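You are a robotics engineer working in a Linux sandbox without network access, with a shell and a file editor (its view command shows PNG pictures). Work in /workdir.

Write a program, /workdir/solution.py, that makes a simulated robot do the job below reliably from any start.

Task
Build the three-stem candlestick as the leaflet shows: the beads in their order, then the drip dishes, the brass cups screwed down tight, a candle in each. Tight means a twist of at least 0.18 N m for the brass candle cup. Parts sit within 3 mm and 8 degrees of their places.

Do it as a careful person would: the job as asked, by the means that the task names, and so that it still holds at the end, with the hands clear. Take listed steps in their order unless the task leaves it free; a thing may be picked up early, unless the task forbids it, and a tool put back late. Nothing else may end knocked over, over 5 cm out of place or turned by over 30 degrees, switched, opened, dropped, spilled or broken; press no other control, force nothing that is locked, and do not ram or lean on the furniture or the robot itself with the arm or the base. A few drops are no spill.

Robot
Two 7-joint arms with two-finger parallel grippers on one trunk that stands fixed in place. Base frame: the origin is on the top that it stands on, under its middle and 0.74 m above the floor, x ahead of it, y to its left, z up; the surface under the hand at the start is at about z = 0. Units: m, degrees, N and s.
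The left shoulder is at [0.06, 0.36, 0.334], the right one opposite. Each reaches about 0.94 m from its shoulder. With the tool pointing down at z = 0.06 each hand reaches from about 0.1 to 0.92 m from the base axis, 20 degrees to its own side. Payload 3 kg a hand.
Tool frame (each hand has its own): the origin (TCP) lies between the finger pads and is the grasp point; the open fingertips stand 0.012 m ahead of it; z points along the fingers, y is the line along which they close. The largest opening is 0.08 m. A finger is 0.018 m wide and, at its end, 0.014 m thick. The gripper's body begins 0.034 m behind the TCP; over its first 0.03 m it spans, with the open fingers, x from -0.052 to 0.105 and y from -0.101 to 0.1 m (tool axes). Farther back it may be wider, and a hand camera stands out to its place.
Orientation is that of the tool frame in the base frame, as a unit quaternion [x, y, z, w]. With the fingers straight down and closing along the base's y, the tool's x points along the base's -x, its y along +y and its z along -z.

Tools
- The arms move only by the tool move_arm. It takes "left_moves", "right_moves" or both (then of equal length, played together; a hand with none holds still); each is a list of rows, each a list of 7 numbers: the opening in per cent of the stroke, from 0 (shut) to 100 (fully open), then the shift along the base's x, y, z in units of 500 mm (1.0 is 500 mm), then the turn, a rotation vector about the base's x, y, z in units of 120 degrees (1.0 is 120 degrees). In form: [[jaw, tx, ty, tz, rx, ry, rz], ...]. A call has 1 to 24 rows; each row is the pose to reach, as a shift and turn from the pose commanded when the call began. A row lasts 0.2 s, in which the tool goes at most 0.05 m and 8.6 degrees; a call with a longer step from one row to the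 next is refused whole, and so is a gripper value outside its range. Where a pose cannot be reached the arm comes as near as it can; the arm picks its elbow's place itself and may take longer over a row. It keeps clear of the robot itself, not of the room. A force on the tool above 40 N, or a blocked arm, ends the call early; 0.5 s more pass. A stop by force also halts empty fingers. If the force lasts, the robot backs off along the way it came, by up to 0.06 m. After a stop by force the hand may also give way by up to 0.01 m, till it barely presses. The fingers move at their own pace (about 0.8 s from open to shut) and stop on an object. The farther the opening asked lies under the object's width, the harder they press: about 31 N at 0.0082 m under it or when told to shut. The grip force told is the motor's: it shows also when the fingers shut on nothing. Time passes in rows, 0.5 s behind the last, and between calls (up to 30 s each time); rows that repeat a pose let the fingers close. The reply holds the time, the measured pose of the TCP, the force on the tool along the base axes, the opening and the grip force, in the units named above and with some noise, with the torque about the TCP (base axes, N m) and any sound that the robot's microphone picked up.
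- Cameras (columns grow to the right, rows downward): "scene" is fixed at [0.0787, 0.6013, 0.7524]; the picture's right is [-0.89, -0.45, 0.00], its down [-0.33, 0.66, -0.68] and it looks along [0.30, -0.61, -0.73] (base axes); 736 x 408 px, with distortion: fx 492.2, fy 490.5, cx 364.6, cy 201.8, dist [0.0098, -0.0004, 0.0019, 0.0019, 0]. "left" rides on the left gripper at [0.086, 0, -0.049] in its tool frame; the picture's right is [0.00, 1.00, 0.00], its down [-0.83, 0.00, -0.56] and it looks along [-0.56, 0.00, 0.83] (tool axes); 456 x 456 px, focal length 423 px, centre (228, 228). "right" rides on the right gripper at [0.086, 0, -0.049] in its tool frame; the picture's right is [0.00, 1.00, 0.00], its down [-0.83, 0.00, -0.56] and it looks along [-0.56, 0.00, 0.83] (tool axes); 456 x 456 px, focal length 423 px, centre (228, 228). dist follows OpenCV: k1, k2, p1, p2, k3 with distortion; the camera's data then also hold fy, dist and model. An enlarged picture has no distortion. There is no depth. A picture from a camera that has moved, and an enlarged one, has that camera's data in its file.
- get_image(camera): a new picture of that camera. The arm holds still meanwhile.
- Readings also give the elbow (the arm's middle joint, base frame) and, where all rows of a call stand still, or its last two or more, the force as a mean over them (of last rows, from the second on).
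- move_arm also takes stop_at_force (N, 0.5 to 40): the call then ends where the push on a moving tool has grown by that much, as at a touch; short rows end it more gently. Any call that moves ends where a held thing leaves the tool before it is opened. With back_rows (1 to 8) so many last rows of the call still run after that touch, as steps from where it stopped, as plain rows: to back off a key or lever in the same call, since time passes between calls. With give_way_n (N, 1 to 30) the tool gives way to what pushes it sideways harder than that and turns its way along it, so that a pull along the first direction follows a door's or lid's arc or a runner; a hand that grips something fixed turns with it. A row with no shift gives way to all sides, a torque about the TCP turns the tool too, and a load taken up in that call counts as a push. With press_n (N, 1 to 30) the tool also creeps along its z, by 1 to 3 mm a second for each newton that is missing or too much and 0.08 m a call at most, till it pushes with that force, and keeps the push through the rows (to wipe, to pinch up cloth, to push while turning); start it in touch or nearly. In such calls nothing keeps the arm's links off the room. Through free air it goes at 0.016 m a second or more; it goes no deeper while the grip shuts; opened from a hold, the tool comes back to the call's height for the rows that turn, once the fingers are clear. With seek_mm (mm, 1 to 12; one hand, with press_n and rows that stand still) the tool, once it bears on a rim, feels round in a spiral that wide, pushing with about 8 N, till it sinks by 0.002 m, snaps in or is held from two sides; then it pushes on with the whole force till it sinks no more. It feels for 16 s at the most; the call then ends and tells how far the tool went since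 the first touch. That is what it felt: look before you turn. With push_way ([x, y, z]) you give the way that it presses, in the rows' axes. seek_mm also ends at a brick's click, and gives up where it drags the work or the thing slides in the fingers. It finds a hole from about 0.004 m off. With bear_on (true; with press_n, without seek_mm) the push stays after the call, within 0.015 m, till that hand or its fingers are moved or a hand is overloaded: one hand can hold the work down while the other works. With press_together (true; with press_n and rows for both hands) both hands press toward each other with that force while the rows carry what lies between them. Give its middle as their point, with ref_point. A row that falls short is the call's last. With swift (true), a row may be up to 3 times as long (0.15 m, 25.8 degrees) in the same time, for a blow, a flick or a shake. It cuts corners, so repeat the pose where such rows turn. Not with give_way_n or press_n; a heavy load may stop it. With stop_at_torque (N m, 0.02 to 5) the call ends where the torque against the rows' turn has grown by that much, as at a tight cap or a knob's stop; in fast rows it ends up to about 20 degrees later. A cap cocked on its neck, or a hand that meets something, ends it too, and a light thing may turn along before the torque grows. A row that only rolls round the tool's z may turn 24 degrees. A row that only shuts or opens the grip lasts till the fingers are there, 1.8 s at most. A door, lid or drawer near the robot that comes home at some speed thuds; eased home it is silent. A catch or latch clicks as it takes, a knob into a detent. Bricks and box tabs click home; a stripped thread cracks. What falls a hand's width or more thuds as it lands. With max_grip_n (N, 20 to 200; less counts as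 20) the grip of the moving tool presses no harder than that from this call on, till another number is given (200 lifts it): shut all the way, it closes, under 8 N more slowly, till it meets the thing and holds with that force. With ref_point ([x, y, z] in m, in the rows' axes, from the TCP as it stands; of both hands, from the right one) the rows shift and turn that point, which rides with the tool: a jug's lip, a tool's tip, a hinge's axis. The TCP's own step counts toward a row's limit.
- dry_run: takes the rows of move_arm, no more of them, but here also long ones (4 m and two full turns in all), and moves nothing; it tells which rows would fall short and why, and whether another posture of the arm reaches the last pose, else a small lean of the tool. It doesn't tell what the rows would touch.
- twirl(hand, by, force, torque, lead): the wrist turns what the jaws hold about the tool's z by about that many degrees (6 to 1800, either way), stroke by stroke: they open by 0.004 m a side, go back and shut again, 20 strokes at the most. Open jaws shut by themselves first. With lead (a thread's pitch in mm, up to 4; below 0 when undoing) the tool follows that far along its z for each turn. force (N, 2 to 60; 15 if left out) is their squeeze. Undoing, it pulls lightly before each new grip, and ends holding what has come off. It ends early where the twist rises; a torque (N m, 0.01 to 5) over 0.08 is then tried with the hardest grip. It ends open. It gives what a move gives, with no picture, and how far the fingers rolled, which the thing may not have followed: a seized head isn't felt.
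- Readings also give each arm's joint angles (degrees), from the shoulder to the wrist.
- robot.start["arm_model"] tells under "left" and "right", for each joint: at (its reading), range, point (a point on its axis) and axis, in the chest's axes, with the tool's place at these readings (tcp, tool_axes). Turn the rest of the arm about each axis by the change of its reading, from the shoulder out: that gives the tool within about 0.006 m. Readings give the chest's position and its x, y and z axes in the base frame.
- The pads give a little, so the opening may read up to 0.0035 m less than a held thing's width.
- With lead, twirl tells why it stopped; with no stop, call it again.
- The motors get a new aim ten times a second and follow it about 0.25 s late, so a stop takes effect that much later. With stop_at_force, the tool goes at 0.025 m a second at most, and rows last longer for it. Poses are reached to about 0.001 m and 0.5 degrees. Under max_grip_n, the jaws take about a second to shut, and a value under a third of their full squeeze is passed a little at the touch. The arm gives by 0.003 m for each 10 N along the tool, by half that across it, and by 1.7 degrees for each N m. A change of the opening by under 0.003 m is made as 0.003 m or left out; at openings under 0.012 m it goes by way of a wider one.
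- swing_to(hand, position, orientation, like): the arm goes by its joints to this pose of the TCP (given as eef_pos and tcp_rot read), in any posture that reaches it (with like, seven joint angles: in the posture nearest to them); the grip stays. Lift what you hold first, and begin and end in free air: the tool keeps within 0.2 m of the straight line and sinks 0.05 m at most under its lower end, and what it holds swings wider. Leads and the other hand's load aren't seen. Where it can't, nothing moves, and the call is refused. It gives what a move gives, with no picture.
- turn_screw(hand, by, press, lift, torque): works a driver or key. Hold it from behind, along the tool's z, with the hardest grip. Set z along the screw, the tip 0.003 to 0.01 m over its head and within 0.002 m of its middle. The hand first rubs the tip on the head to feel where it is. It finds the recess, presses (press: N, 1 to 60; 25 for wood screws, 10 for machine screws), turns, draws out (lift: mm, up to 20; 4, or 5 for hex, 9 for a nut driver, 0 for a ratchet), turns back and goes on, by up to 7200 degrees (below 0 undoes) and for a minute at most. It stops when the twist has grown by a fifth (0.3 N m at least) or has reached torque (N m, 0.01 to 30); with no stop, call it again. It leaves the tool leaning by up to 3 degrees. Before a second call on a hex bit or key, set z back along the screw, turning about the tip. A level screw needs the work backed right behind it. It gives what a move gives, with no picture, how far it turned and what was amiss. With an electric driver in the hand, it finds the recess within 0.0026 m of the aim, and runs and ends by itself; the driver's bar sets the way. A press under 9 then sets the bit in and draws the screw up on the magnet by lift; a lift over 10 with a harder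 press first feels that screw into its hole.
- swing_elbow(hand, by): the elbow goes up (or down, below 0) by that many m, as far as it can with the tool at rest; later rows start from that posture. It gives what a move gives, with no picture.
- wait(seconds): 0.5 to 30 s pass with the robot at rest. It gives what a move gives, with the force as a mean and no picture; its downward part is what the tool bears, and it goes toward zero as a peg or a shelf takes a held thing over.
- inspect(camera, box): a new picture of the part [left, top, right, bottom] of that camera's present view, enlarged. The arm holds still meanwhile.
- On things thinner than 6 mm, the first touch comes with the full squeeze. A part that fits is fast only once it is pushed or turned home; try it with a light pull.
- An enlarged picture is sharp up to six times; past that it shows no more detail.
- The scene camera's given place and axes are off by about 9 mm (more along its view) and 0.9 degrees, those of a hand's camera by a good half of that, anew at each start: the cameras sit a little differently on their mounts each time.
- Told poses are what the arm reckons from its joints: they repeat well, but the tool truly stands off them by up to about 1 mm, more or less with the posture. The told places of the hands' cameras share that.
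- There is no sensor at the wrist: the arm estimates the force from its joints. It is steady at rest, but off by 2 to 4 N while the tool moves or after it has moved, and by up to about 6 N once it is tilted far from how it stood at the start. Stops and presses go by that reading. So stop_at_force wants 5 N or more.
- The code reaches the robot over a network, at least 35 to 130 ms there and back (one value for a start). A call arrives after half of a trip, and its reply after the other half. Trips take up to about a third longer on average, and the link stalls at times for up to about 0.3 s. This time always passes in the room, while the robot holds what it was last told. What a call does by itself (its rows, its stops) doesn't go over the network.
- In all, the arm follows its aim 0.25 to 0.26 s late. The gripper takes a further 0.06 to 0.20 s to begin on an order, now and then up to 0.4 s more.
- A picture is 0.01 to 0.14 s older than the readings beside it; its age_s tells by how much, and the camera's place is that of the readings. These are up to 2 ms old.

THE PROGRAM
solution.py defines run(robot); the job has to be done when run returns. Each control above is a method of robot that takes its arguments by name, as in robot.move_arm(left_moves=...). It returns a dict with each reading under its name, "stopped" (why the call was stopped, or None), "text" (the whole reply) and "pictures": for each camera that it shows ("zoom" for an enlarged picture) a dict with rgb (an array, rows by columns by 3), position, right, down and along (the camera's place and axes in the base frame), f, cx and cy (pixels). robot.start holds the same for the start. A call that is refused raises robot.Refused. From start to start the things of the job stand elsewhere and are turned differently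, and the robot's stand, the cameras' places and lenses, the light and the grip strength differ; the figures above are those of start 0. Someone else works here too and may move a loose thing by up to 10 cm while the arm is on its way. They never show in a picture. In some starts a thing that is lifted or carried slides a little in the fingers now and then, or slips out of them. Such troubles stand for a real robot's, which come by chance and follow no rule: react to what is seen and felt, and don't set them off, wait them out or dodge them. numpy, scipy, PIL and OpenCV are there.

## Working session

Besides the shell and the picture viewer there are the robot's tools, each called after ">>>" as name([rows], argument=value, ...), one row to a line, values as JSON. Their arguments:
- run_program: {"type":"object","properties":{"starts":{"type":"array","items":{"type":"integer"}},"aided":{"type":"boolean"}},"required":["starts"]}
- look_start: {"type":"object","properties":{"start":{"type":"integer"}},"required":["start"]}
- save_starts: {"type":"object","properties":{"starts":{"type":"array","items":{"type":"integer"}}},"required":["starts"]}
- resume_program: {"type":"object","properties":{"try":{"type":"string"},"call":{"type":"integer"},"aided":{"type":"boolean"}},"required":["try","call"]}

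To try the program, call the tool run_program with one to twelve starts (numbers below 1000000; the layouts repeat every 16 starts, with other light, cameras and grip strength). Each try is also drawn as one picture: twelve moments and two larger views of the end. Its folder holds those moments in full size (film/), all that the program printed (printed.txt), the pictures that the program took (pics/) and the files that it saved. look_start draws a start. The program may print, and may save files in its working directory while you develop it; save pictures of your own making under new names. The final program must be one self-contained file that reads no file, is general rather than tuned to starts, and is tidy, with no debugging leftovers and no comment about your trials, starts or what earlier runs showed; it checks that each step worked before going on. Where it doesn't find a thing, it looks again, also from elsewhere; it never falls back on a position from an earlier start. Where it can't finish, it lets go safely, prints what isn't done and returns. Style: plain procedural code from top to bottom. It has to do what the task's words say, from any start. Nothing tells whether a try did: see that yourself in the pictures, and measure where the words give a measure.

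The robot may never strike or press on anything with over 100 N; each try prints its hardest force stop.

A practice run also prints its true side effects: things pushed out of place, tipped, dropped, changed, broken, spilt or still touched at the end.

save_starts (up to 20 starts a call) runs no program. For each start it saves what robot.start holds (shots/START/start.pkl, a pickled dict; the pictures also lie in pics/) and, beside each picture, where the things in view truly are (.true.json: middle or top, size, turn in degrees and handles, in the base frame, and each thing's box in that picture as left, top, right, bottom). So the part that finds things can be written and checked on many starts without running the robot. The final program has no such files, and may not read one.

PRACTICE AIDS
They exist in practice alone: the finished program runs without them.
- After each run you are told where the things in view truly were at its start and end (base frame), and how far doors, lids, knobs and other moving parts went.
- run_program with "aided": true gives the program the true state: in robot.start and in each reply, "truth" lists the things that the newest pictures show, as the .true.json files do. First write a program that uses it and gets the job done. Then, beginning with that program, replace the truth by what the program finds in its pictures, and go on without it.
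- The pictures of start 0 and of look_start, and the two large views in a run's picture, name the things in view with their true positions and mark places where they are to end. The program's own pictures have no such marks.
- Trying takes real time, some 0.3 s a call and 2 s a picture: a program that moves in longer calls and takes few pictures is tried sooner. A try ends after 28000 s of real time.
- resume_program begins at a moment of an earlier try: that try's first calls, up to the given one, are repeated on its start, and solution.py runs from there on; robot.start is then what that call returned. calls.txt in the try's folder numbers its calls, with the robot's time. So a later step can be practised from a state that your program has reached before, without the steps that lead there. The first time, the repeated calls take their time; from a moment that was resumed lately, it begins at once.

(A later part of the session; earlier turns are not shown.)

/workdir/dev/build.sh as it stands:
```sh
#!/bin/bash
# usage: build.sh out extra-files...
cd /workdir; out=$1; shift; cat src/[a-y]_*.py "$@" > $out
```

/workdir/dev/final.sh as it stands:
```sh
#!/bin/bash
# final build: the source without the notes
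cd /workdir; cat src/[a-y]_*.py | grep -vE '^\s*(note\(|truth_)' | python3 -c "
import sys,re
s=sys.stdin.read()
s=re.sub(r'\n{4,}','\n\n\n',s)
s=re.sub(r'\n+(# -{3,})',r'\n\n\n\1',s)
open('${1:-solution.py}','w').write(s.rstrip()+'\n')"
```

>>> run_program(starts=[64,65,66,67,68,69,70,71])

```text
start 64: the program ran to its end; ended at 1651 s after 985 calls; force stops 0; side effects: none; picture: runs/051_start64/film.png
truly, at the start (base frame, m): green barrel bead middle [0.434, 0.318, 0.029], turned -92.0 degrees; blue round bead middle [0.467, 0.07, 0.028], turned 14.0 degrees; drip dish middle [0.275, 0.049, 0.02], turned 88.0 degrees; purple spindle bead middle [0.361, 0.172, 0.028], turned 43.0 degrees; yellow drum bead middle [0.367, -0.29, 0.027], turned -1.0 degrees; orange disc bead middle [0.368, 0.26, 0.023], turned -157.0 degrees; drip dish middle [0.196, 0.159, 0.012], turned -102.0 degrees; green barrel bead middle [0.472, -0.106, 0.029], turned -157.0 degrees; blue round bead middle [0.489, 0.162, 0.028], turned 164.0 degrees; drip dish middle [0.246, -0.119, 0.02], turned -80.0 degrees; red candle middle [0.28, -0.175, 0.053], turned -90.0 degrees; red candle middle [0.28, -0.225, 0.053], turned -90.0 degrees; red candle middle [0.28, -0.275, 0.053], turned -90.0 degrees; brass candle cup middle [0.293, 0.155, 0.026], turned 0.0 degrees; brass candle cup middle [0.278, 0.204, 0.026], turned -4.0 degrees; brass candle cup middle [0.189, 0.288, 0.014], turned 58.0 degrees
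truly, at the end (base frame, m): green barrel bead middle [0.385, 0.09, 0.059], turned -89.0 degrees; blue round bead middle [0.382, -0.089, 0.092], turned -167.0 degrees; drip dish middle [0.385, 0.091, 0.116], turned -53.0 degrees; purple spindle bead middle [0.384, 0.001, 0.058], turned 12.0 degrees; yellow drum bead middle [0.383, 0.0, 0.089], turned -1.0 degrees; orange disc bead middle [0.383, 0.0, 0.115], turned 73.0 degrees; drip dish middle [0.384, 0.0, 0.134], turned 98.0 degrees; green barrel bead middle [0.382, -0.09, 0.059], turned -147.0 degrees; blue round bead middle [0.385, 0.09, 0.092], turned -57.0 degrees; drip dish middle [0.383, -0.09, 0.116], turned -34.0 degrees; red candle middle [0.382, -0.09, 0.169], turned -126.0 degrees; red candle middle [0.385, 0.09, 0.169], turned -130.0 degrees; red candle middle [0.384, 0.001, 0.187], turned -120.0 degrees; brass candle cup middle [0.382, -0.09, 0.131], turned -14.0 degrees; brass candle cup middle [0.385, 0.09, 0.131], turned 45.0 degrees; brass candle cup middle [0.383, 0.0, 0.149], turned 175.0 degrees
candle for stem 1: the left arm was stopped on its way: stopped (left hand): the held thing left the tool; the commanded pose is now the measured one

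start 65: the program ran to its end; ended at 1491 s after 909 calls; force stops 0; side effects: none; picture: runs/051_start65/film.png
truly, at the start (base frame, m): green barrel bead middle [0.438, 0.246, 0.029], turned 26.0 degrees; blue round bead middle [0.483, -0.094, 0.028], turned -102.0 degrees; drip dish middle [0.222, 0.067, 0.02], turned -174.0 degrees; purple spindle bead middle [0.392, 0.132, 0.028], turned -95.0 degrees; yellow drum bead middle [0.352, -0.355, 0.027], turned 81.0 degrees; orange disc bead middle [0.375, 0.22, 0.023], turned -90.0 degrees; drip dish middle [0.27, -0.05, 0.02], turned -90.0 degrees; green barrel bead middle [0.376, -0.243, 0.029], turned 7.0 degrees; blue round bead middle [0.485, 0.054, 0.028], turned -79.0 degrees; drip dish middle [0.217, -0.157, 0.02], turned 162.0 degrees; red candle middle [0.28, -0.225, 0.053], turned -90.0 degrees; red candle middle [0.28, -0.275, 0.053], turned -90.0 degrees; red candle middle [0.28, -0.325, 0.053], turned -90.0 degrees; brass candle cup middle [0.171, 0.13, 0.014], turned 68.0 degrees; brass candle cup middle [0.281, 0.195, 0.026], turned -138.0 degrees; brass candle cup middle [0.23, 0.202, 0.026], turned 178.0 degrees
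truly, at the end (base frame, m): green barrel bead middle [0.384, 0.039, 0.059], turned 16.0 degrees; blue round bead middle [0.384, -0.141, 0.092], turned -162.0 degrees; drip dish middle [0.385, 0.04, 0.116], turned 155.0 degrees; purple spindle bead middle [0.384, -0.051, 0.058], turned -95.0 degrees; yellow drum bead middle [0.385, -0.051, 0.089], turned -178.0 degrees; orange disc bead middle [0.384, -0.051, 0.115], turned -70.0 degrees; drip dish middle [0.384, -0.141, 0.116], turned -130.0 degrees; green barrel bead middle [0.384, -0.141, 0.059], turned 88.0 degrees; blue round bead middle [0.385, 0.04, 0.092], turned 161.0 degrees; drip dish middle [0.384, -0.05, 0.134], turned 122.0 degrees; red candle middle [0.384, -0.14, 0.169], turned -90.0 degrees; red candle middle [0.385, 0.04, 0.169], turned -150.0 degrees; red candle middle [0.384, -0.05, 0.187], turned -151.0 degrees; brass candle cup middle [0.385, -0.141, 0.131], turned 34.0 degrees; brass candle cup middle [0.384, 0.039, 0.131], turned -52.0 degrees; brass candle cup middle [0.384, -0.051, 0.149], turned -130.0 degrees
cup for stem 3: the cup part is not where it was

start 66: the program ran to its end; ended at 1749 s after 1049 calls; force stops 0; side effects: none; picture: runs/051_start66/film.png
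truly, at the start (base frame, m): green barrel bead middle [0.485, 0.258, 0.029], turned 21.0 degrees; blue round bead middle [0.483, -0.131, 0.028], turned -158.0 degrees; drip dish middle [0.217, 0.094, 0.02], turned 36.0 degrees; purple spindle bead middle [0.385, 0.178, 0.028], turned -118.0 degrees; yellow drum bead middle [0.415, -0.313, 0.027], turned -163.0 degrees; orange disc bead middle [0.374, 0.31, 0.023], turned -173.0 degrees; drip dish middle [0.236, 0.0, 0.02], turned -113.0 degrees; green barrel bead middle [0.518, -0.024, 0.018], turned 90.0 degrees; blue round bead middle [0.527, 0.164, 0.02], turned -55.0 degrees; drip dish middle [0.172, -0.174, 0.008], turned 127.0 degrees; red candle middle [0.28, -0.175, 0.053], turned -90.0 degrees; red candle middle [0.28, -0.225, 0.053], turned -90.0 degrees; red candle middle [0.28, -0.275, 0.053], turned -90.0 degrees; brass candle cup middle [0.313, 0.147, 0.026], turned 32.0 degrees; brass candle cup middle [0.314, 0.356, 0.017], turned 92.0 degrees; brass candle cup middle [0.227, 0.288, 0.026], turned -6.0 degrees
truly, at the end (base frame, m): green barrel bead middle [0.384, -0.09, 0.059], turned -135.0 degrees; blue round bead middle [0.384, -0.09, 0.092], turned -138.0 degrees; drip dish middle [0.385, 0.089, 0.116], turned 31.0 degrees; purple spindle bead middle [0.384, 0.0, 0.058], turned 132.0 degrees; yellow drum bead middle [0.384, 0.0, 0.089], turned -130.0 degrees; orange disc bead middle [0.384, 0.0, 0.115], turned 27.0 degrees; drip dish middle [0.384, -0.09, 0.116], turned -114.0 degrees; green barrel bead middle [0.384, 0.09, 0.059], turned 174.0 degrees; blue round bead middle [0.385, 0.09, 0.092], turned -14.0 degrees; drip dish middle [0.385, 0.0, 0.134], turned 157.0 degrees; red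 candle middle [0.383, -0.09, 0.169], turned -110.0 degrees; red candle middle [0.385, 0.09, 0.169], turned -130.0 degrees; red candle middle [0.384, 0.0, 0.187], turned -130.0 degrees; brass candle cup middle [0.384, 0.09, 0.131], turned -105.0 degrees; brass candle cup middle [0.383, -0.09, 0.131], turned 91.0 degrees; brass candle cup middle [0.384, 0.0, 0.149], turned -2.0 degrees
yellow for stem 2: stopped while lifting a part: stopped in row 4 (right hand): the held thing left the tool; the commanded pose is now the measured one

start 67: the program ran to its end; ended at 1712 s after 1046 calls; force stops 0; side effects: none; picture: runs/051_start67/film.png
truly, at the start (base frame, m): green barrel bead middle [0.442, 0.235, 0.029], turned -147.0 degrees; blue round bead middle [0.484, 0.002, 0.028], turned -45.0 degrees; drip dish middle [0.288, 0.078, 0.02], turned -23.0 degrees; purple spindle bead middle [0.427, 0.12, 0.028], turned 109.0 degrees; yellow drum bead middle [0.445, -0.365, 0.027], turned 75.0 degrees; orange disc bead middle [0.375, 0.22, 0.023], turned -90.0 degrees; drip dish middle [0.27, -0.05, 0.02], turned -90.0 degrees; green barrel bead middle [0.526, -0.258, 0.018], turned -92.0 degrees; blue round bead middle [0.493, 0.156, 0.028], turned 3.0 degrees; drip dish middle [0.198, -0.245, 0.013], turned -166.0 degrees; red candle middle [0.28, -0.225, 0.053], turned -90.0 degrees; red candle middle [0.28, -0.275, 0.053], turned -90.0 degrees; red candle middle [0.28, -0.325, 0.053], turned -90.0 degrees; brass candle cup middle [0.186, 0.129, 0.014], turned -161.0 degrees; brass candle cup middle [0.371, 0.31, 0.014], turned -156.0 degrees; brass candle cup middle [0.319, 0.229, 0.026], turned 26.0 degrees
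truly, at the end (base frame, m): green barrel bead middle [0.386, -0.143, 0.059], turned 71.0 degrees; blue round bead middle [0.386, -0.143, 0.092], turned 138.0 degrees; drip dish middle [0.365, 0.035, 0.116], turned -83.0 degrees; purple spindle bead middle [0.375, -0.054, 0.058], turned 8.0 degrees; yellow drum bead middle [0.375, -0.055, 0.089], turned 146.0 degrees; orange disc bead middle [0.375, -0.054, 0.115], turned -170.0 degrees; drip dish middle [0.385, -0.144, 0.116], turned -100.0 degrees; green barrel bead middle [0.365, 0.035, 0.059], turned 142.0 degrees; blue round bead middle [0.365, 0.035, 0.092], turned -26.0 degrees; drip dish middle [0.375, -0.054, 0.134], turned 122.0 degrees; red candle middle [0.386, -0.144, 0.169], turned -141.0 degrees; red candle middle [0.365, 0.035, 0.169], turned -10.0 degrees; red candle middle [0.374, -0.054, 0.187], turned 50.0 degrees; brass candle cup middle [0.385, -0.144, 0.131], turned 26.0 degrees; brass candle cup middle [0.375, -0.054, 0.149], turned -114.0 degrees; brass candle cup middle [0.364, 0.035, 0.131], turned 109.0 degrees
green for stem 3: stopped while reaching for a part: stopped in row 11 (left hand): the arm was blocked (forearm on something outside); the commanded pose is now the measured one
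blue for stem 3: the right arm was stopped on its way: stopped (right hand): the held thing left the tool; the commanded pose is now the measured one

start 68: the program ran to its end; ended at 1509 s after 905 calls; force stops 0; side effects: none; picture: runs/051_start68/film.png
truly, at the start (base frame, m): green barrel bead middle [0.49, 0.263, 0.029], turned 140.0 degrees; blue round bead middle [0.411, -0.227, 0.028], turned -78.0 degrees; drip dish middle [0.225, -0.019, 0.02], turned 131.0 degrees; purple spindle bead middle [0.466, 0.001, 0.028], turned 169.0 degrees; yellow drum bead middle [0.348, -0.338, 0.027], turned -5.0 degrees; orange disc bead middle [0.375, 0.22, 0.023], turned -90.0 degrees; drip dish middle [0.226, -0.102, 0.02], turned 76.0 degrees; green barrel bead middle [0.462, 0.072, 0.029], turned -5.0 degrees; blue round bead middle [0.467, -0.125, 0.028], turned -16.0 degrees; drip dish middle [0.193, -0.251, 0.011], turned -69.0 degrees; red candle middle [0.28, -0.225, 0.053], turned -90.0 degrees; red candle middle [0.28, -0.275, 0.053], turned -90.0 degrees; red candle middle [0.28, -0.325, 0.053], turned -90.0 degrees; brass candle cup middle [0.228, 0.062, 0.026], turned -5.0 degrees; brass candle cup middle [0.221, 0.15, 0.026], turned -3.0 degrees; brass candle cup middle [0.188, 0.255, 0.014], turned 104.0 degrees
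truly, at the end (base frame, m): green barrel bead middle [0.386, 0.04, 0.059], turned 99.0 degrees; blue round bead middle [0.387, 0.04, 0.092], turned -148.0 degrees; drip dish middle [0.387, 0.04, 0.116], turned -160.0 degrees; purple spindle bead middle [0.385, -0.051, 0.058], turned 109.0 degrees; yellow drum bead middle [0.384, -0.05, 0.089], turned 175.0 degrees; orange disc bead middle [0.385, -0.051, 0.115], turned -70.0 degrees; drip dish middle [0.383, -0.141, 0.116], turned 105.0 degrees; green barrel bead middle [0.382, -0.14, 0.059], turned 74.0 degrees; blue round bead middle [0.383, -0.14, 0.092], turned 144.0 degrees; drip dish middle [0.385, -0.051, 0.134], turned -38.0 degrees; red candle middle [0.382, -0.14, 0.169], turned -60.0 degrees; red candle middle [0.386, 0.04, 0.169], turned -130.0 degrees; red candle middle [0.384, -0.05, 0.187], turned -80.0 degrees; brass candle cup middle [0.383, -0.14, 0.131], turned 28.0 degrees; brass candle cup middle [0.386, 0.04, 0.131], turned -99.0 degrees; brass candle cup middle [0.384, -0.05, 0.149], turned -35.0 degrees

start 69: the program ran to its end; ended at 1463 s after 898 calls; force stops 0; side effects: none; picture: runs/051_start69/film.png
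truly, at the start (base frame, m): green barrel bead middle [0.45, 0.22, 0.029], turned -90.0 degrees; blue round bead middle [0.414, -0.227, 0.028], turned 9.0 degrees; drip dish middle [0.207, 0.137, 0.016], turned -64.0 degrees; purple spindle bead middle [0.348, 0.138, 0.028], turned 23.0 degrees; yellow drum bead middle [0.534, -0.366, 0.015], turned -86.0 degrees; orange disc bead middle [0.375, 0.22, 0.023], turned -90.0 degrees; drip dish middle [0.188, -0.218, 0.008], turned 129.0 degrees; green barrel bead middle [0.481, -0.134, 0.029], turned 65.0 degrees; blue round bead middle [0.487, 0.13, 0.028], turned -123.0 degrees; drip dish middle [0.268, -0.035, 0.02], turned -111.0 degrees; red candle middle [0.28, -0.225, 0.053], turned -90.0 degrees; red candle middle [0.28, -0.275, 0.053], turned -90.0 degrees; red candle middle [0.28, -0.325, 0.053], turned -90.0 degrees; brass candle cup middle [0.176, 0.066, 0.017], turned 169.0 degrees; brass candle cup middle [0.188, 0.34, 0.014], turned -68.0 degrees; brass candle cup middle [0.232, 0.222, 0.026], turned 82.0 degrees
truly, at the end (base frame, m): green barrel bead middle [0.385, 0.039, 0.059], turned -110.0 degrees; blue round bead middle [0.383, -0.14, 0.092], turned -22.0 degrees; drip dish middle [0.385, -0.051, 0.134], turned 71.0 degrees; purple spindle bead middle [0.384, -0.051, 0.058], turned 13.0 degrees; yellow drum bead middle [0.385, -0.05, 0.089], turned 34.0 degrees; orange disc bead middle [0.385, -0.05, 0.115], turned -120.0 degrees; drip dish middle [0.385, 0.04, 0.116], turned 99.0 degrees; green barrel bead middle [0.384, -0.14, 0.059], turned -65.0 degrees; blue round bead middle [0.385, 0.04, 0.092], turned -133.0 degrees; drip dish middle [0.384, -0.14, 0.116], turned 119.0 degrees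; red candle middle [0.383, -0.14, 0.169], turned -150.0 degrees; red candle middle [0.385, 0.04, 0.169], turned 0.0 degrees; red candle middle [0.384, -0.05, 0.187], turned 61.0 degrees; brass candle cup middle [0.384, -0.14, 0.131], turned 164.0 degrees; brass candle cup middle [0.384, -0.05, 0.149], turned -160.0 degrees; brass candle cup middle [0.385, 0.04, 0.131], turned 132.0 degrees

start 70: the program ran to its end; ended at 1641 s after 979 calls; force stops 0; side effects: none; picture: runs/051_start70/film.png
truly, at the start (base frame, m): green barrel bead middle [0.479, 0.252, 0.029], turned 103.0 degrees; blue round bead middle [0.399, -0.221, 0.028], turned 125.0 degrees; drip dish middle [0.206, 0.013, 0.016], turned -42.0 degrees; purple spindle bead middle [0.375, 0.14, 0.028], turned -90.0 degrees; yellow drum bead middle [0.416, -0.316, 0.027], turned -171.0 degrees; orange disc bead middle [0.402, 0.216, 0.023], turned -66.0 degrees; drip dish middle [0.246, -0.102, 0.02], turned 38.0 degrees; green barrel bead middle [0.476, -0.147, 0.029], turned -93.0 degrees; blue round bead middle [0.476, 0.139, 0.028], turned -126.0 degrees; drip dish middle [0.181, -0.216, 0.008], turned 84.0 degrees; red candle middle [0.28, -0.225, 0.053], turned -90.0 degrees; red candle middle [0.28, -0.275, 0.053], turned -90.0 degrees; red candle middle [0.28, -0.325, 0.053], turned -90.0 degrees; brass candle cup middle [0.232, 0.114, 0.026], turned 144.0 degrees; brass candle cup middle [0.319, 0.182, 0.026], turned -157.0 degrees; brass candle cup middle [0.234, 0.246, 0.026], turned 4.0 degrees
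truly, at the end (base frame, m): green barrel bead middle [0.386, 0.04, 0.059], turned 82.0 degrees; blue round bead middle [0.384, -0.14, 0.092], turned -156.0 degrees; drip dish middle [0.385, -0.05, 0.134], turned -119.0 degrees; purple spindle bead middle [0.385, -0.05, 0.058], turned -71.0 degrees; yellow drum bead middle [0.385, -0.05, 0.089], turned 149.0 degrees; orange disc bead middle [0.385, -0.051, 0.115], turned -37.0 degrees; drip dish middle [0.384, -0.14, 0.116], turned 87.0 degrees; green barrel bead middle [0.384, -0.141, 0.059], turned -164.0 degrees; blue round bead middle [0.387, 0.04, 0.092], turned -167.0 degrees; drip dish middle [0.386, 0.04, 0.116], turned -27.0 degrees; red candle middle [0.384, -0.141, 0.169], turned -50.0 degrees; red candle middle [0.387, 0.039, 0.169], turned -141.0 degrees; red candle middle [0.385, -0.05, 0.187], turned -110.0 degrees; brass candle cup middle [0.383, -0.14, 0.131], turned 19.0 degrees; brass candle cup middle [0.386, 0.04, 0.131], turned -5.0 degrees; brass candle cup middle [0.385, -0.05, 0.149], turned -84.0 degrees
cup for stem 2: stopped while lifting a part: stopped in row 5 (right hand): the held thing left the tool; the commanded pose is now the measured one

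start 71: the program ran to its end; ended at 1741 s after 1004 calls; force stops 0; side effects: none; picture: runs/051_start71/film.png
truly, at the start (base frame, m): green barrel bead middle [0.431, 0.295, 0.029], turned -178.0 degrees; blue round bead middle [0.391, -0.202, 0.028], turned 101.0 degrees; drip dish middle [0.167, 0.031, 0.02], turned 55.0 degrees; purple spindle bead middle [0.46, 0.158, 0.019], turned 20.0 degrees; yellow drum bead middle [0.33, -0.288, 0.027], turned -94.0 degrees; orange disc bead middle [0.316, 0.225, 0.023], turned -19.0 degrees; drip dish middle [0.136, 0.15, 0.008], turned 1.0 degrees; green barrel bead middle [0.438, 0.015, 0.029], turned -61.0 degrees; blue round bead middle [0.44, 0.084, 0.028], turned 36.0 degrees; drip dish middle [0.153, -0.111, 0.015], turned -68.0 degrees; red candle middle [0.23, -0.175, 0.053], turned -90.0 degrees; red candle middle [0.23, -0.225, 0.053], turned -90.0 degrees; red candle middle [0.23, -0.275, 0.053], turned -90.0 degrees; brass candle cup middle [0.242, -0.008, 0.026], turned 8.0 degrees; brass candle cup middle [0.095, 0.201, 0.014], turned 10.0 degrees; brass candle cup middle [0.243, 0.279, 0.026], turned -15.0 degrees
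truly, at the end (base frame, m): green barrel bead middle [0.339, 0.093, 0.059], turned 36.0 degrees; blue round bead middle [0.324, -0.086, 0.092], turned 77.0 degrees; drip dish middle [0.324, -0.087, 0.116], turned -81.0 degrees; purple spindle bead middle [0.331, 0.003, 0.058], turned 144.0 degrees; yellow drum bead middle [0.331, 0.003, 0.089], turned -148.0 degrees; orange disc bead middle [0.331, 0.003, 0.115], turned -165.0 degrees; drip dish middle [0.338, 0.092, 0.116], turned -142.0 degrees; green barrel bead middle [0.324, -0.086, 0.059], turned -66.0 degrees; blue round bead middle [0.338, 0.092, 0.092], turned -69.0 degrees; drip dish middle [0.331, 0.002, 0.134], turned 10.0 degrees; red candle middle [0.323, -0.087, 0.169], turned -81.0 degrees; red candle middle [0.339, 0.093, 0.169], turned -121.0 degrees; red candle middle [0.331, 0.003, 0.187], turned -60.0 degrees; brass candle cup middle [0.323, -0.086, 0.131], turned -73.0 degrees; brass candle cup middle [0.331, 0.003, 0.149], turned 125.0 degrees; brass candle cup middle [0.338, 0.093, 0.131], turned -46.0 degrees
cup for stem 3: the stem is not as it was left
cup for stem 3: the left arm was stopped on its way: stopped (left hand): the held thing left the tool; the commanded pose is now the measured one
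```

```bash
cd /workdir; cp solution.py dev/solution_051.py; ls runs/051_start67 runs/051_start67/film; head -5 runs/051_start67/calls.txt; grep -n -i "block" runs/051_start67/calls.txt | head; ls runs/051_start67/pics | wc -l
```

```text
runs/051_start67:
calls.txt
film
film.png
pics
printed.txt
solution.py

runs/051_start67/film:
00_0s.png
01_39s.png
02_108s.png
03_158s.png
04_253s.png
05_354s.png
06_545s.png
07_749s.png
08_937s.png
09_1129s.png
10_1501s.png
11_1712s.png
1 1.8 s move_arm
2 2.9 s move_arm
3 4.4 s swing_to
4 7.7 s move_arm
5 10.0 s swing_to
678
```

View /workdir/runs/051_start67/film.png

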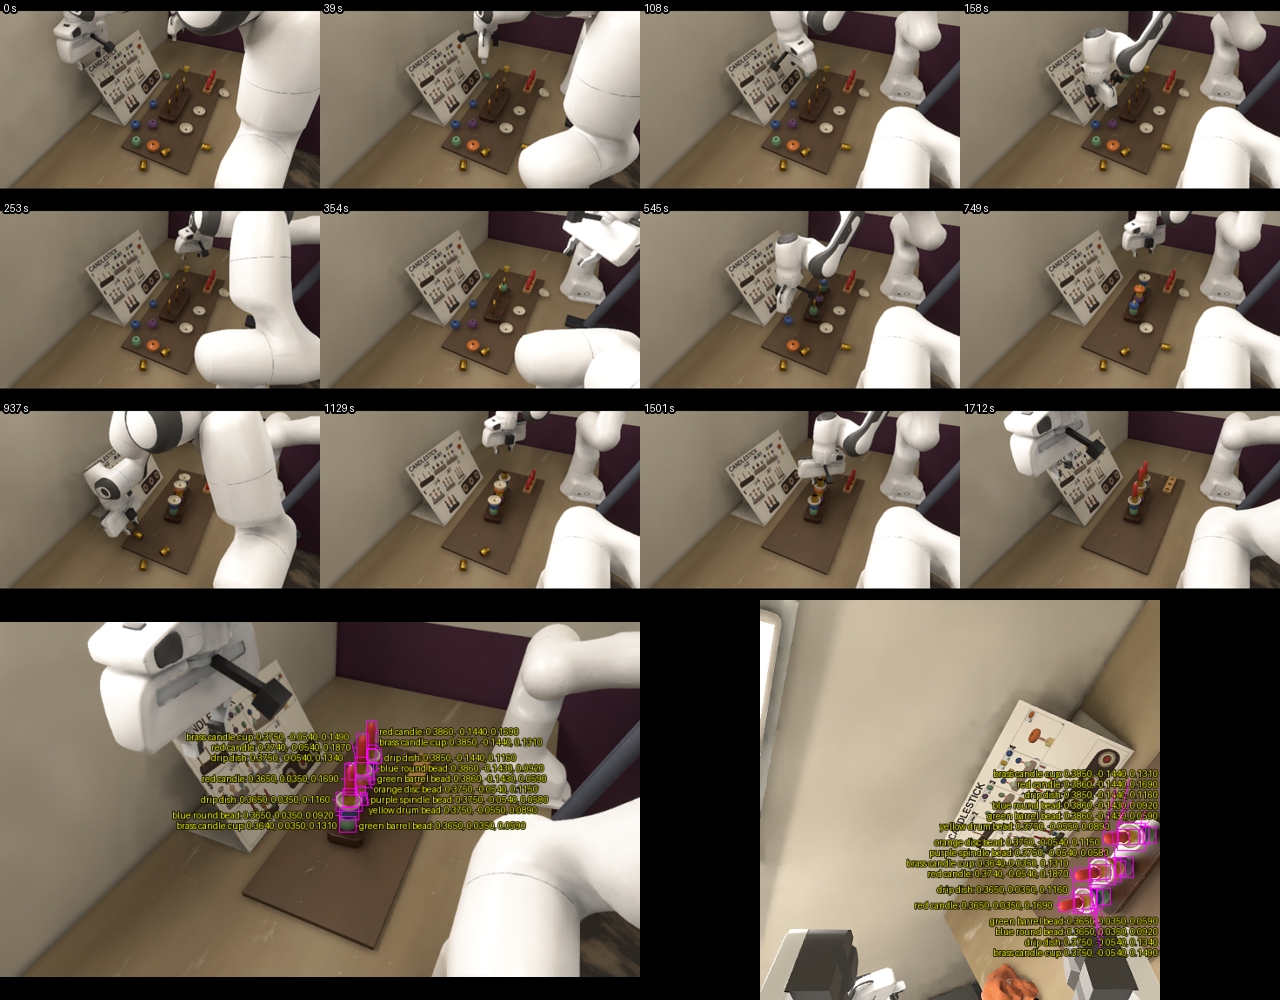

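```bash
cd /workdir && dev/build.sh solution.py dev/note.py dev/live.py && awk '$2>290 && $2<375' runs/051_start67/calls.txt | tr '\n' ';'
```

```text
234 290.4 s move_arm;235 293.4 s move_arm;236 295.1 s move_arm;237 296.4 s move_arm;238 298.9 s swing_to;239 301.0 s swing_to;240 301.7 s move_arm;241 301.8 s dry_run;242 302.8 s wait;243 302.9 s get_image;244 302.9 s inspect;245 304.0 s move_arm;246 308.0 s move_arm;247 308.9 s move_arm;248 310.3 s move_arm;249 311.3 s wait;250 311.4 s get_image;251 311.4 s inspect;252 314.4 s swing_to;253 315.4 s wait;254 315.5 s get_image;255 315.5 s inspect;256 318.0 s move_arm;257 319.9 s swing_to;258 321.6 s swing_to;259 322.3 s move_arm;260 322.4 s dry_run;261 323.4 s wait;262 323.5 s get_image;263 323.6 s inspect;264 324.5 s move_arm;265 327.2 s move_arm;266 328.8 s wait;267 330.9 s move_arm;268 333.9 s swing_to;269 334.9 s wait;270 334.9 s get_image;271 335.1 s inspect;272 335.3 s inspect;273 337.1 s swing_to;274 338.1 s wait;275 338.2 s get_image;276 340.6 s swing_to;277 341.6 s wait;278 341.7 s get_image;279 345.2 s swing_to;280 346.3 s swing_to;281 348.6 s move_arm;282 349.6 s wait;283 349.7 s get_image;284 353.6 s move_arm;285 354.7 s wait;286 354.7 s get_image;287 357.2 s swing_to;288 358.3 s wait;289 358.4 s get_image;290 369.1 s swing_to;291 370.2 s wait;292 370.2 s get_image;293 370.3 s inspect;294 374.0 s swing_to;
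```

>>> run_program(starts=[67,71], aided=true)

```text
start 67: the program ran to its end; ended at 1591 s after 977 calls; force stops 0; side effects: none; picture: runs/052_start67/film.png
truly, at the start (base frame, m): green barrel bead middle [0.442, 0.235, 0.029], turned -147.0 degrees; blue round bead middle [0.484, 0.002, 0.028], turned -45.0 degrees; drip dish middle [0.288, 0.078, 0.02], turned -23.0 degrees; purple spindle bead middle [0.427, 0.12, 0.028], turned 109.0 degrees; yellow drum bead middle [0.445, -0.365, 0.027], turned 75.0 degrees; orange disc bead middle [0.375, 0.22, 0.023], turned -90.0 degrees; drip dish middle [0.27, -0.05, 0.02], turned -90.0 degrees; green barrel bead middle [0.526, -0.258, 0.018], turned -92.0 degrees; blue round bead middle [0.493, 0.156, 0.028], turned 3.0 degrees; drip dish middle [0.198, -0.245, 0.013], turned -166.0 degrees; red candle middle [0.28, -0.225, 0.053], turned -90.0 degrees; red candle middle [0.28, -0.275, 0.053], turned -90.0 degrees; red candle middle [0.28, -0.325, 0.053], turned -90.0 degrees; brass candle cup middle [0.186, 0.129, 0.014], turned -161.0 degrees; brass candle cup middle [0.371, 0.31, 0.014], turned -156.0 degrees; brass candle cup middle [0.319, 0.229, 0.026], turned 26.0 degrees
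truly, at the end (base frame, m): green barrel bead middle [0.385, -0.14, 0.059], turned 64.0 degrees; blue round bead middle [0.384, -0.14, 0.092], turned 124.0 degrees; drip dish middle [0.384, 0.04, 0.116], turned -84.0 degrees; purple spindle bead middle [0.384, -0.05, 0.058], turned 119.0 degrees; yellow drum bead middle [0.384, -0.05, 0.089], turned 116.0 degrees; orange disc bead middle [0.384, -0.05, 0.115], turned 150.0 degrees; drip dish middle [0.384, -0.14, 0.116], turned -90.0 degrees; green barrel bead middle [0.384, 0.04, 0.059], turned 180.0 degrees; blue round bead middle [0.383, 0.04, 0.092], turned 63.0 degrees; drip dish middle [0.385, -0.05, 0.134], turned 137.0 degrees; red candle middle [0.384, -0.14, 0.169], turned -140.0 degrees; red candle middle [0.383, 0.04, 0.169], turned -50.0 degrees; red candle middle [0.384, -0.05, 0.187], turned 50.0 degrees; brass candle cup middle [0.384, 0.04, 0.131], turned -20.0 degrees; brass candle cup middle [0.384, -0.05, 0.149], turned 10.0 degrees; brass candle cup middle [0.384, -0.14, 0.131], turned -175.0 degrees
green for stem 3: stopped while reaching for a part: stopped in row 12 (left hand): the arm was blocked (forearm on something outside); the commanded pose is now the measured one

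start 71: the program ran to its end; ended at 1751 s after 1063 calls; force stops 0; side effects: none; picture: runs/052_start71/film.png
truly, at the start (base frame, m): green barrel bead middle [0.431, 0.295, 0.029], turned -178.0 degrees; blue round bead middle [0.391, -0.202, 0.028], turned 101.0 degrees; drip dish middle [0.167, 0.031, 0.02], turned 55.0 degrees; purple spindle bead middle [0.46, 0.158, 0.019], turned 20.0 degrees; yellow drum bead middle [0.33, -0.288, 0.027], turned -94.0 degrees; orange disc bead middle [0.316, 0.225, 0.023], turned -19.0 degrees; drip dish middle [0.136, 0.15, 0.008], turned 1.0 degrees; green barrel bead middle [0.438, 0.015, 0.029], turned -61.0 degrees; blue round bead middle [0.44, 0.084, 0.028], turned 36.0 degrees; drip dish middle [0.153, -0.111, 0.015], turned -68.0 degrees; red candle middle [0.23, -0.175, 0.053], turned -90.0 degrees; red candle middle [0.23, -0.225, 0.053], turned -90.0 degrees; red candle middle [0.23, -0.275, 0.053], turned -90.0 degrees; brass candle cup middle [0.242, -0.008, 0.026], turned 8.0 degrees; brass candle cup middle [0.095, 0.201, 0.014], turned 10.0 degrees; brass candle cup middle [0.243, 0.279, 0.026], turned -15.0 degrees
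truly, at the end (base frame, m): green barrel bead middle [0.336, 0.091, 0.059], turned 42.0 degrees; blue round bead middle [0.335, -0.09, 0.092], turned 131.0 degrees; drip dish middle [0.335, -0.09, 0.116], turned -76.0 degrees; purple spindle bead middle [0.335, 0.0, 0.058], turned 130.0 degrees; yellow drum bead middle [0.335, 0.0, 0.089], turned -144.0 degrees; orange disc bead middle [0.335, 0.0, 0.115], turned -160.0 degrees; drip dish middle [0.336, 0.09, 0.116], turned -140.0 degrees; green barrel bead middle [0.334, -0.09, 0.059], turned -61.0 degrees; blue round bead middle [0.336, 0.09, 0.092], turned -50.0 degrees; drip dish middle [0.335, 0.0, 0.134], turned 15.0 degrees; red candle middle [0.335, -0.09, 0.169], turned -70.0 degrees; red candle middle [0.335, 0.09, 0.169], turned -121.0 degrees; red candle middle [0.335, 0.0, 0.187], turned -101.0 degrees; brass candle cup middle [0.335, -0.09, 0.131], turned -28.0 degrees; brass candle cup middle [0.335, 0.0, 0.149], turned -75.0 degrees; brass candle cup middle [0.335, 0.09, 0.131], turned -15.0 degrees
green for stem 3: the green part is not where it was
blue for stem 1: stopped while lifting a part: stopped in row 4 (left hand): the held thing left the tool; the commanded pose is now the measured one
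```

```bash
cd /workdir && dev/final.sh && grep -n -B8 -A4 "blocked" runs/052_start67/moves.txt | cut -c1-220; grep -B12 -A25 "\*\*\* green" runs/052_start67/notes.txt | cut -c1-200
```

```text
79-248 309.0 move_arm left [0.384, -0.14, 0.1323] [49.6, 24.2, 7.6, 117.5, -5.3, 38.3, -89.5] 0.0469 [0.0, -1.9, 0.8] None
80-252 312.5 swing_to left [0.3693, -0.1164, 0.1825] [50.2, 12.6, 6.7, 128.9, -1.0, 30.9, -47.9] 0.0469 [0.3, -1.9, -1.4] None
81-253 314.3 swing_to left [0.3549, -0.0852, 0.1714] [49.5, 8.2, 6.7, 140.9, 0.1, 15.8, -4.0] 0.0469 [-0.9, -0.9, 1.9] None
82-257 317.9 move_arm left [0.3549, -0.0853, 0.1712] [49.5, 8.3, 6.7, 140.8, 0.1, 15.8, -4.1] 0.0469 [-0.5, -0.5, 2.0] None
83-258 321.2 swing_to left [0.4958, -0.2579, 0.181] [55.9, 39.7, 4.9, 89.5, -61.5, 44.3, -78.2] 0.0469 [-0.2, 0.3, 2.1] None
84-259 322.4 swing_to left [0.4956, -0.2582, 0.0516] [58.1, 53.9, 1.2, 83.5, -68.1, 38.9, -68.1] 0.0469 [0.5, 0.9, 2.1] None
85-260 323.2 move_arm left [0.4951, -0.2571, 0.0505] [57.7, 53.6, 1.3, 84.1, -68.3, 37.9, -68.3] 0.0469 [0.2, 0.9, 1.2] None
86-265 325.3 move_arm left [0.4991, -0.2571, 0.0476] [57.8, 54.5, 1.1, 82.9, -68.2, 38.6, -68.2] 0.0469 [-0.6, -0.6, 2.2] None
87:266 328.1 move_arm left [0.5165, -0.2652, 0.0343] [57.0, 58.6, 0.9, 77.7, -68.1, 37.4, -69.2] 0.0469 [-0.7, 1.1, -0.2] stopped in row 12 (left hand): the arm was blocked (forearm on something outside); the commanded p
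88-268 331.8 move_arm left [0.4766, -0.2638, 0.0784] [59.1, 49.6, 1.8, 87.1, -68.1, 39.6, -67.1] 0.0469 [0.5, 0.1, 0.6] None
89-269 334.7 swing_to left [0.3957, 0.0075, 0.4593] [47.3, -6.2, 4.6, 105.8, -12.9, 92.3, -47.5] 0.0469 [0.7, -2.1, -0.1] None
90-274 337.9 swing_to left [0.3725, -0.0434, 0.4418] [52.0, 7.5, 10.0, 92.6, -22.1, 106.9, -38.9] 0.0469 [2.1, -0.2, 0.7] None
91-277 341.3 swing_to left [0.3602, -0.2704, 0.4407] [72.9, 28.0, 1.3, 67.5, -34.3, 88.4, -82.3] 0.0469 [0.7, 0.0, 1.2] None
   [300.2] crown 0 tip [-1.5, -0.8, 0.0] 0.6891
   [300.2]      truth in hand [0.1, -0.2, 0.3] tilt 0 expected 0.1622
   [306.7] sink -0.0002 None [0.8, -1.1, -0.4]
   [306.7] put on green [-0.0002, 0.0001, 0.051] 0.0508
   [306.7]      truth [0.385, -0.14, 0.084] 63.0 0
   [307.6] NEWPOS 247 green barrel bead [0.385, -0.14, 0.059] 64.0 0
   [315.4] seated green [-1.7, -1.2, -0.2] 0.6954 0.8176
   [315.4]      off truth [-0.5, -0.5, -0.2] true tilt 0
   [315.4] == advance green 2 call 256
   [315.4] plan green [0.5254, -0.2581, 0.018] [0.9998, -0.0193, 0.0] left -48.0 0.0 3.2107 None
   [324.3] last look green [0.1, -0.1, 0.0] 0.1234 0.4031
   [324.3]      off truth [-0.5, -0.2, 0.0] true tilt 90
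[328.1] *** green for stem 3: stopped while reaching for a part: stopped in row 12 (left hand): the arm was blocked (forearm on something outside); the commanded pose is now the measured one
   [328.1] == recover green 2 call 266
   [335.7] crown 0 tip [-1.3, -0.5, -0.0] 0.6297
   [335.7] crown 1 tip [-1.1, -0.6, -0.0] 0.7665
   [359.5] == advance green 2 call 291
   [370.4]      off truth [-0.8, 0.5, 0.0] true tilt 90
   [370.4] study left green [0.5252, -0.2585, 0.018] [1.0, -0.003, 0.0] 0.4954 False
   [375.2]      off truth [-0.5, 0.0, 0.0] true tilt 90
   [375.2] study left green [0.5255, -0.259, 0.018] [1.0, -0.004, 0.0] 0.6075 True
   [375.2] plan green [0.5255, -0.259, 0.018] [1.0, -0.004, 0.0] left 70.0 0.0 3.7122 None
   [381.2] last look green [-0.3, -0.0, -0.0] 1.0742 0.6318
   [381.2]      off truth [-0.9, -0.0, -0.0] true tilt 90
   [386.4] grip 0.035 [-0.4, 0.9, -0.7]
   [386.4]      truth in hand [-0.8, 0.1, 0.3] tilt 90 expected 90.0358
   [394.9]      truth in hand [-0.6, -0.4, -0.2] tilt 170 expected 10.0333
   [400.9] set down stopped in row 21 (left hand): the force on the tool changed by as much as was asked; the commanded pose now lies on the row's line, as far along as the tool got [-0.5, 2.5, 0.3]
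   [401.9] NEWPOS 317 green barrel bead [0.451, 0.235, 0.029] -69.0 180
   [403.2] == advance green 2 call 318
   [417.7]      off truth [0.5, 0.3, 0.0] true tilt 180
   [417.7] study right green [0.4515, 0.2353, 0.029] [0.0, 0.0, 1.0] 0.9022 False
   [423.3]      off truth [0.6, 0.7, 0.0] true tilt 180
   [423.3] study right green [0.4516, 0.2357, 0.029] [0.0, 0.0, 1.0] 0.8528 True
   [423.3] plan green [0.4516, 0.2357, 0.029] [0.0, 0.0, 1.0] right 0.0 0.0 0.0655 2
   [429.0] last look green [0.4, -0.1, -0.0] 0.9754 0.713
   [429.0]      off truth [1.0, 0.5, -0.0] true tilt 180
   [434.5] grip 0.0353 [0.4, -0.4, -0.7]
```

```bash
cd /workdir && ls && wc -l src/*.py
```

```text
dev
pics
runs
shots
solution.py
src
start0
view
   29 src/a_head.py
   20 src/b_const.py
   47 src/b_kinds.py
  145 src/c_geom.py
  144 src/d_coll.py
   44 src/d_stand.py
  191 src/e_move.py
  106 src/f_view.py
  125 src/g_fit.py
  166 src/h_find.py
  230 src/i_parts.py
  279 src/j_plan.py
  265 src/k_act.py
  197 src/l_job.py
 1988 total
```

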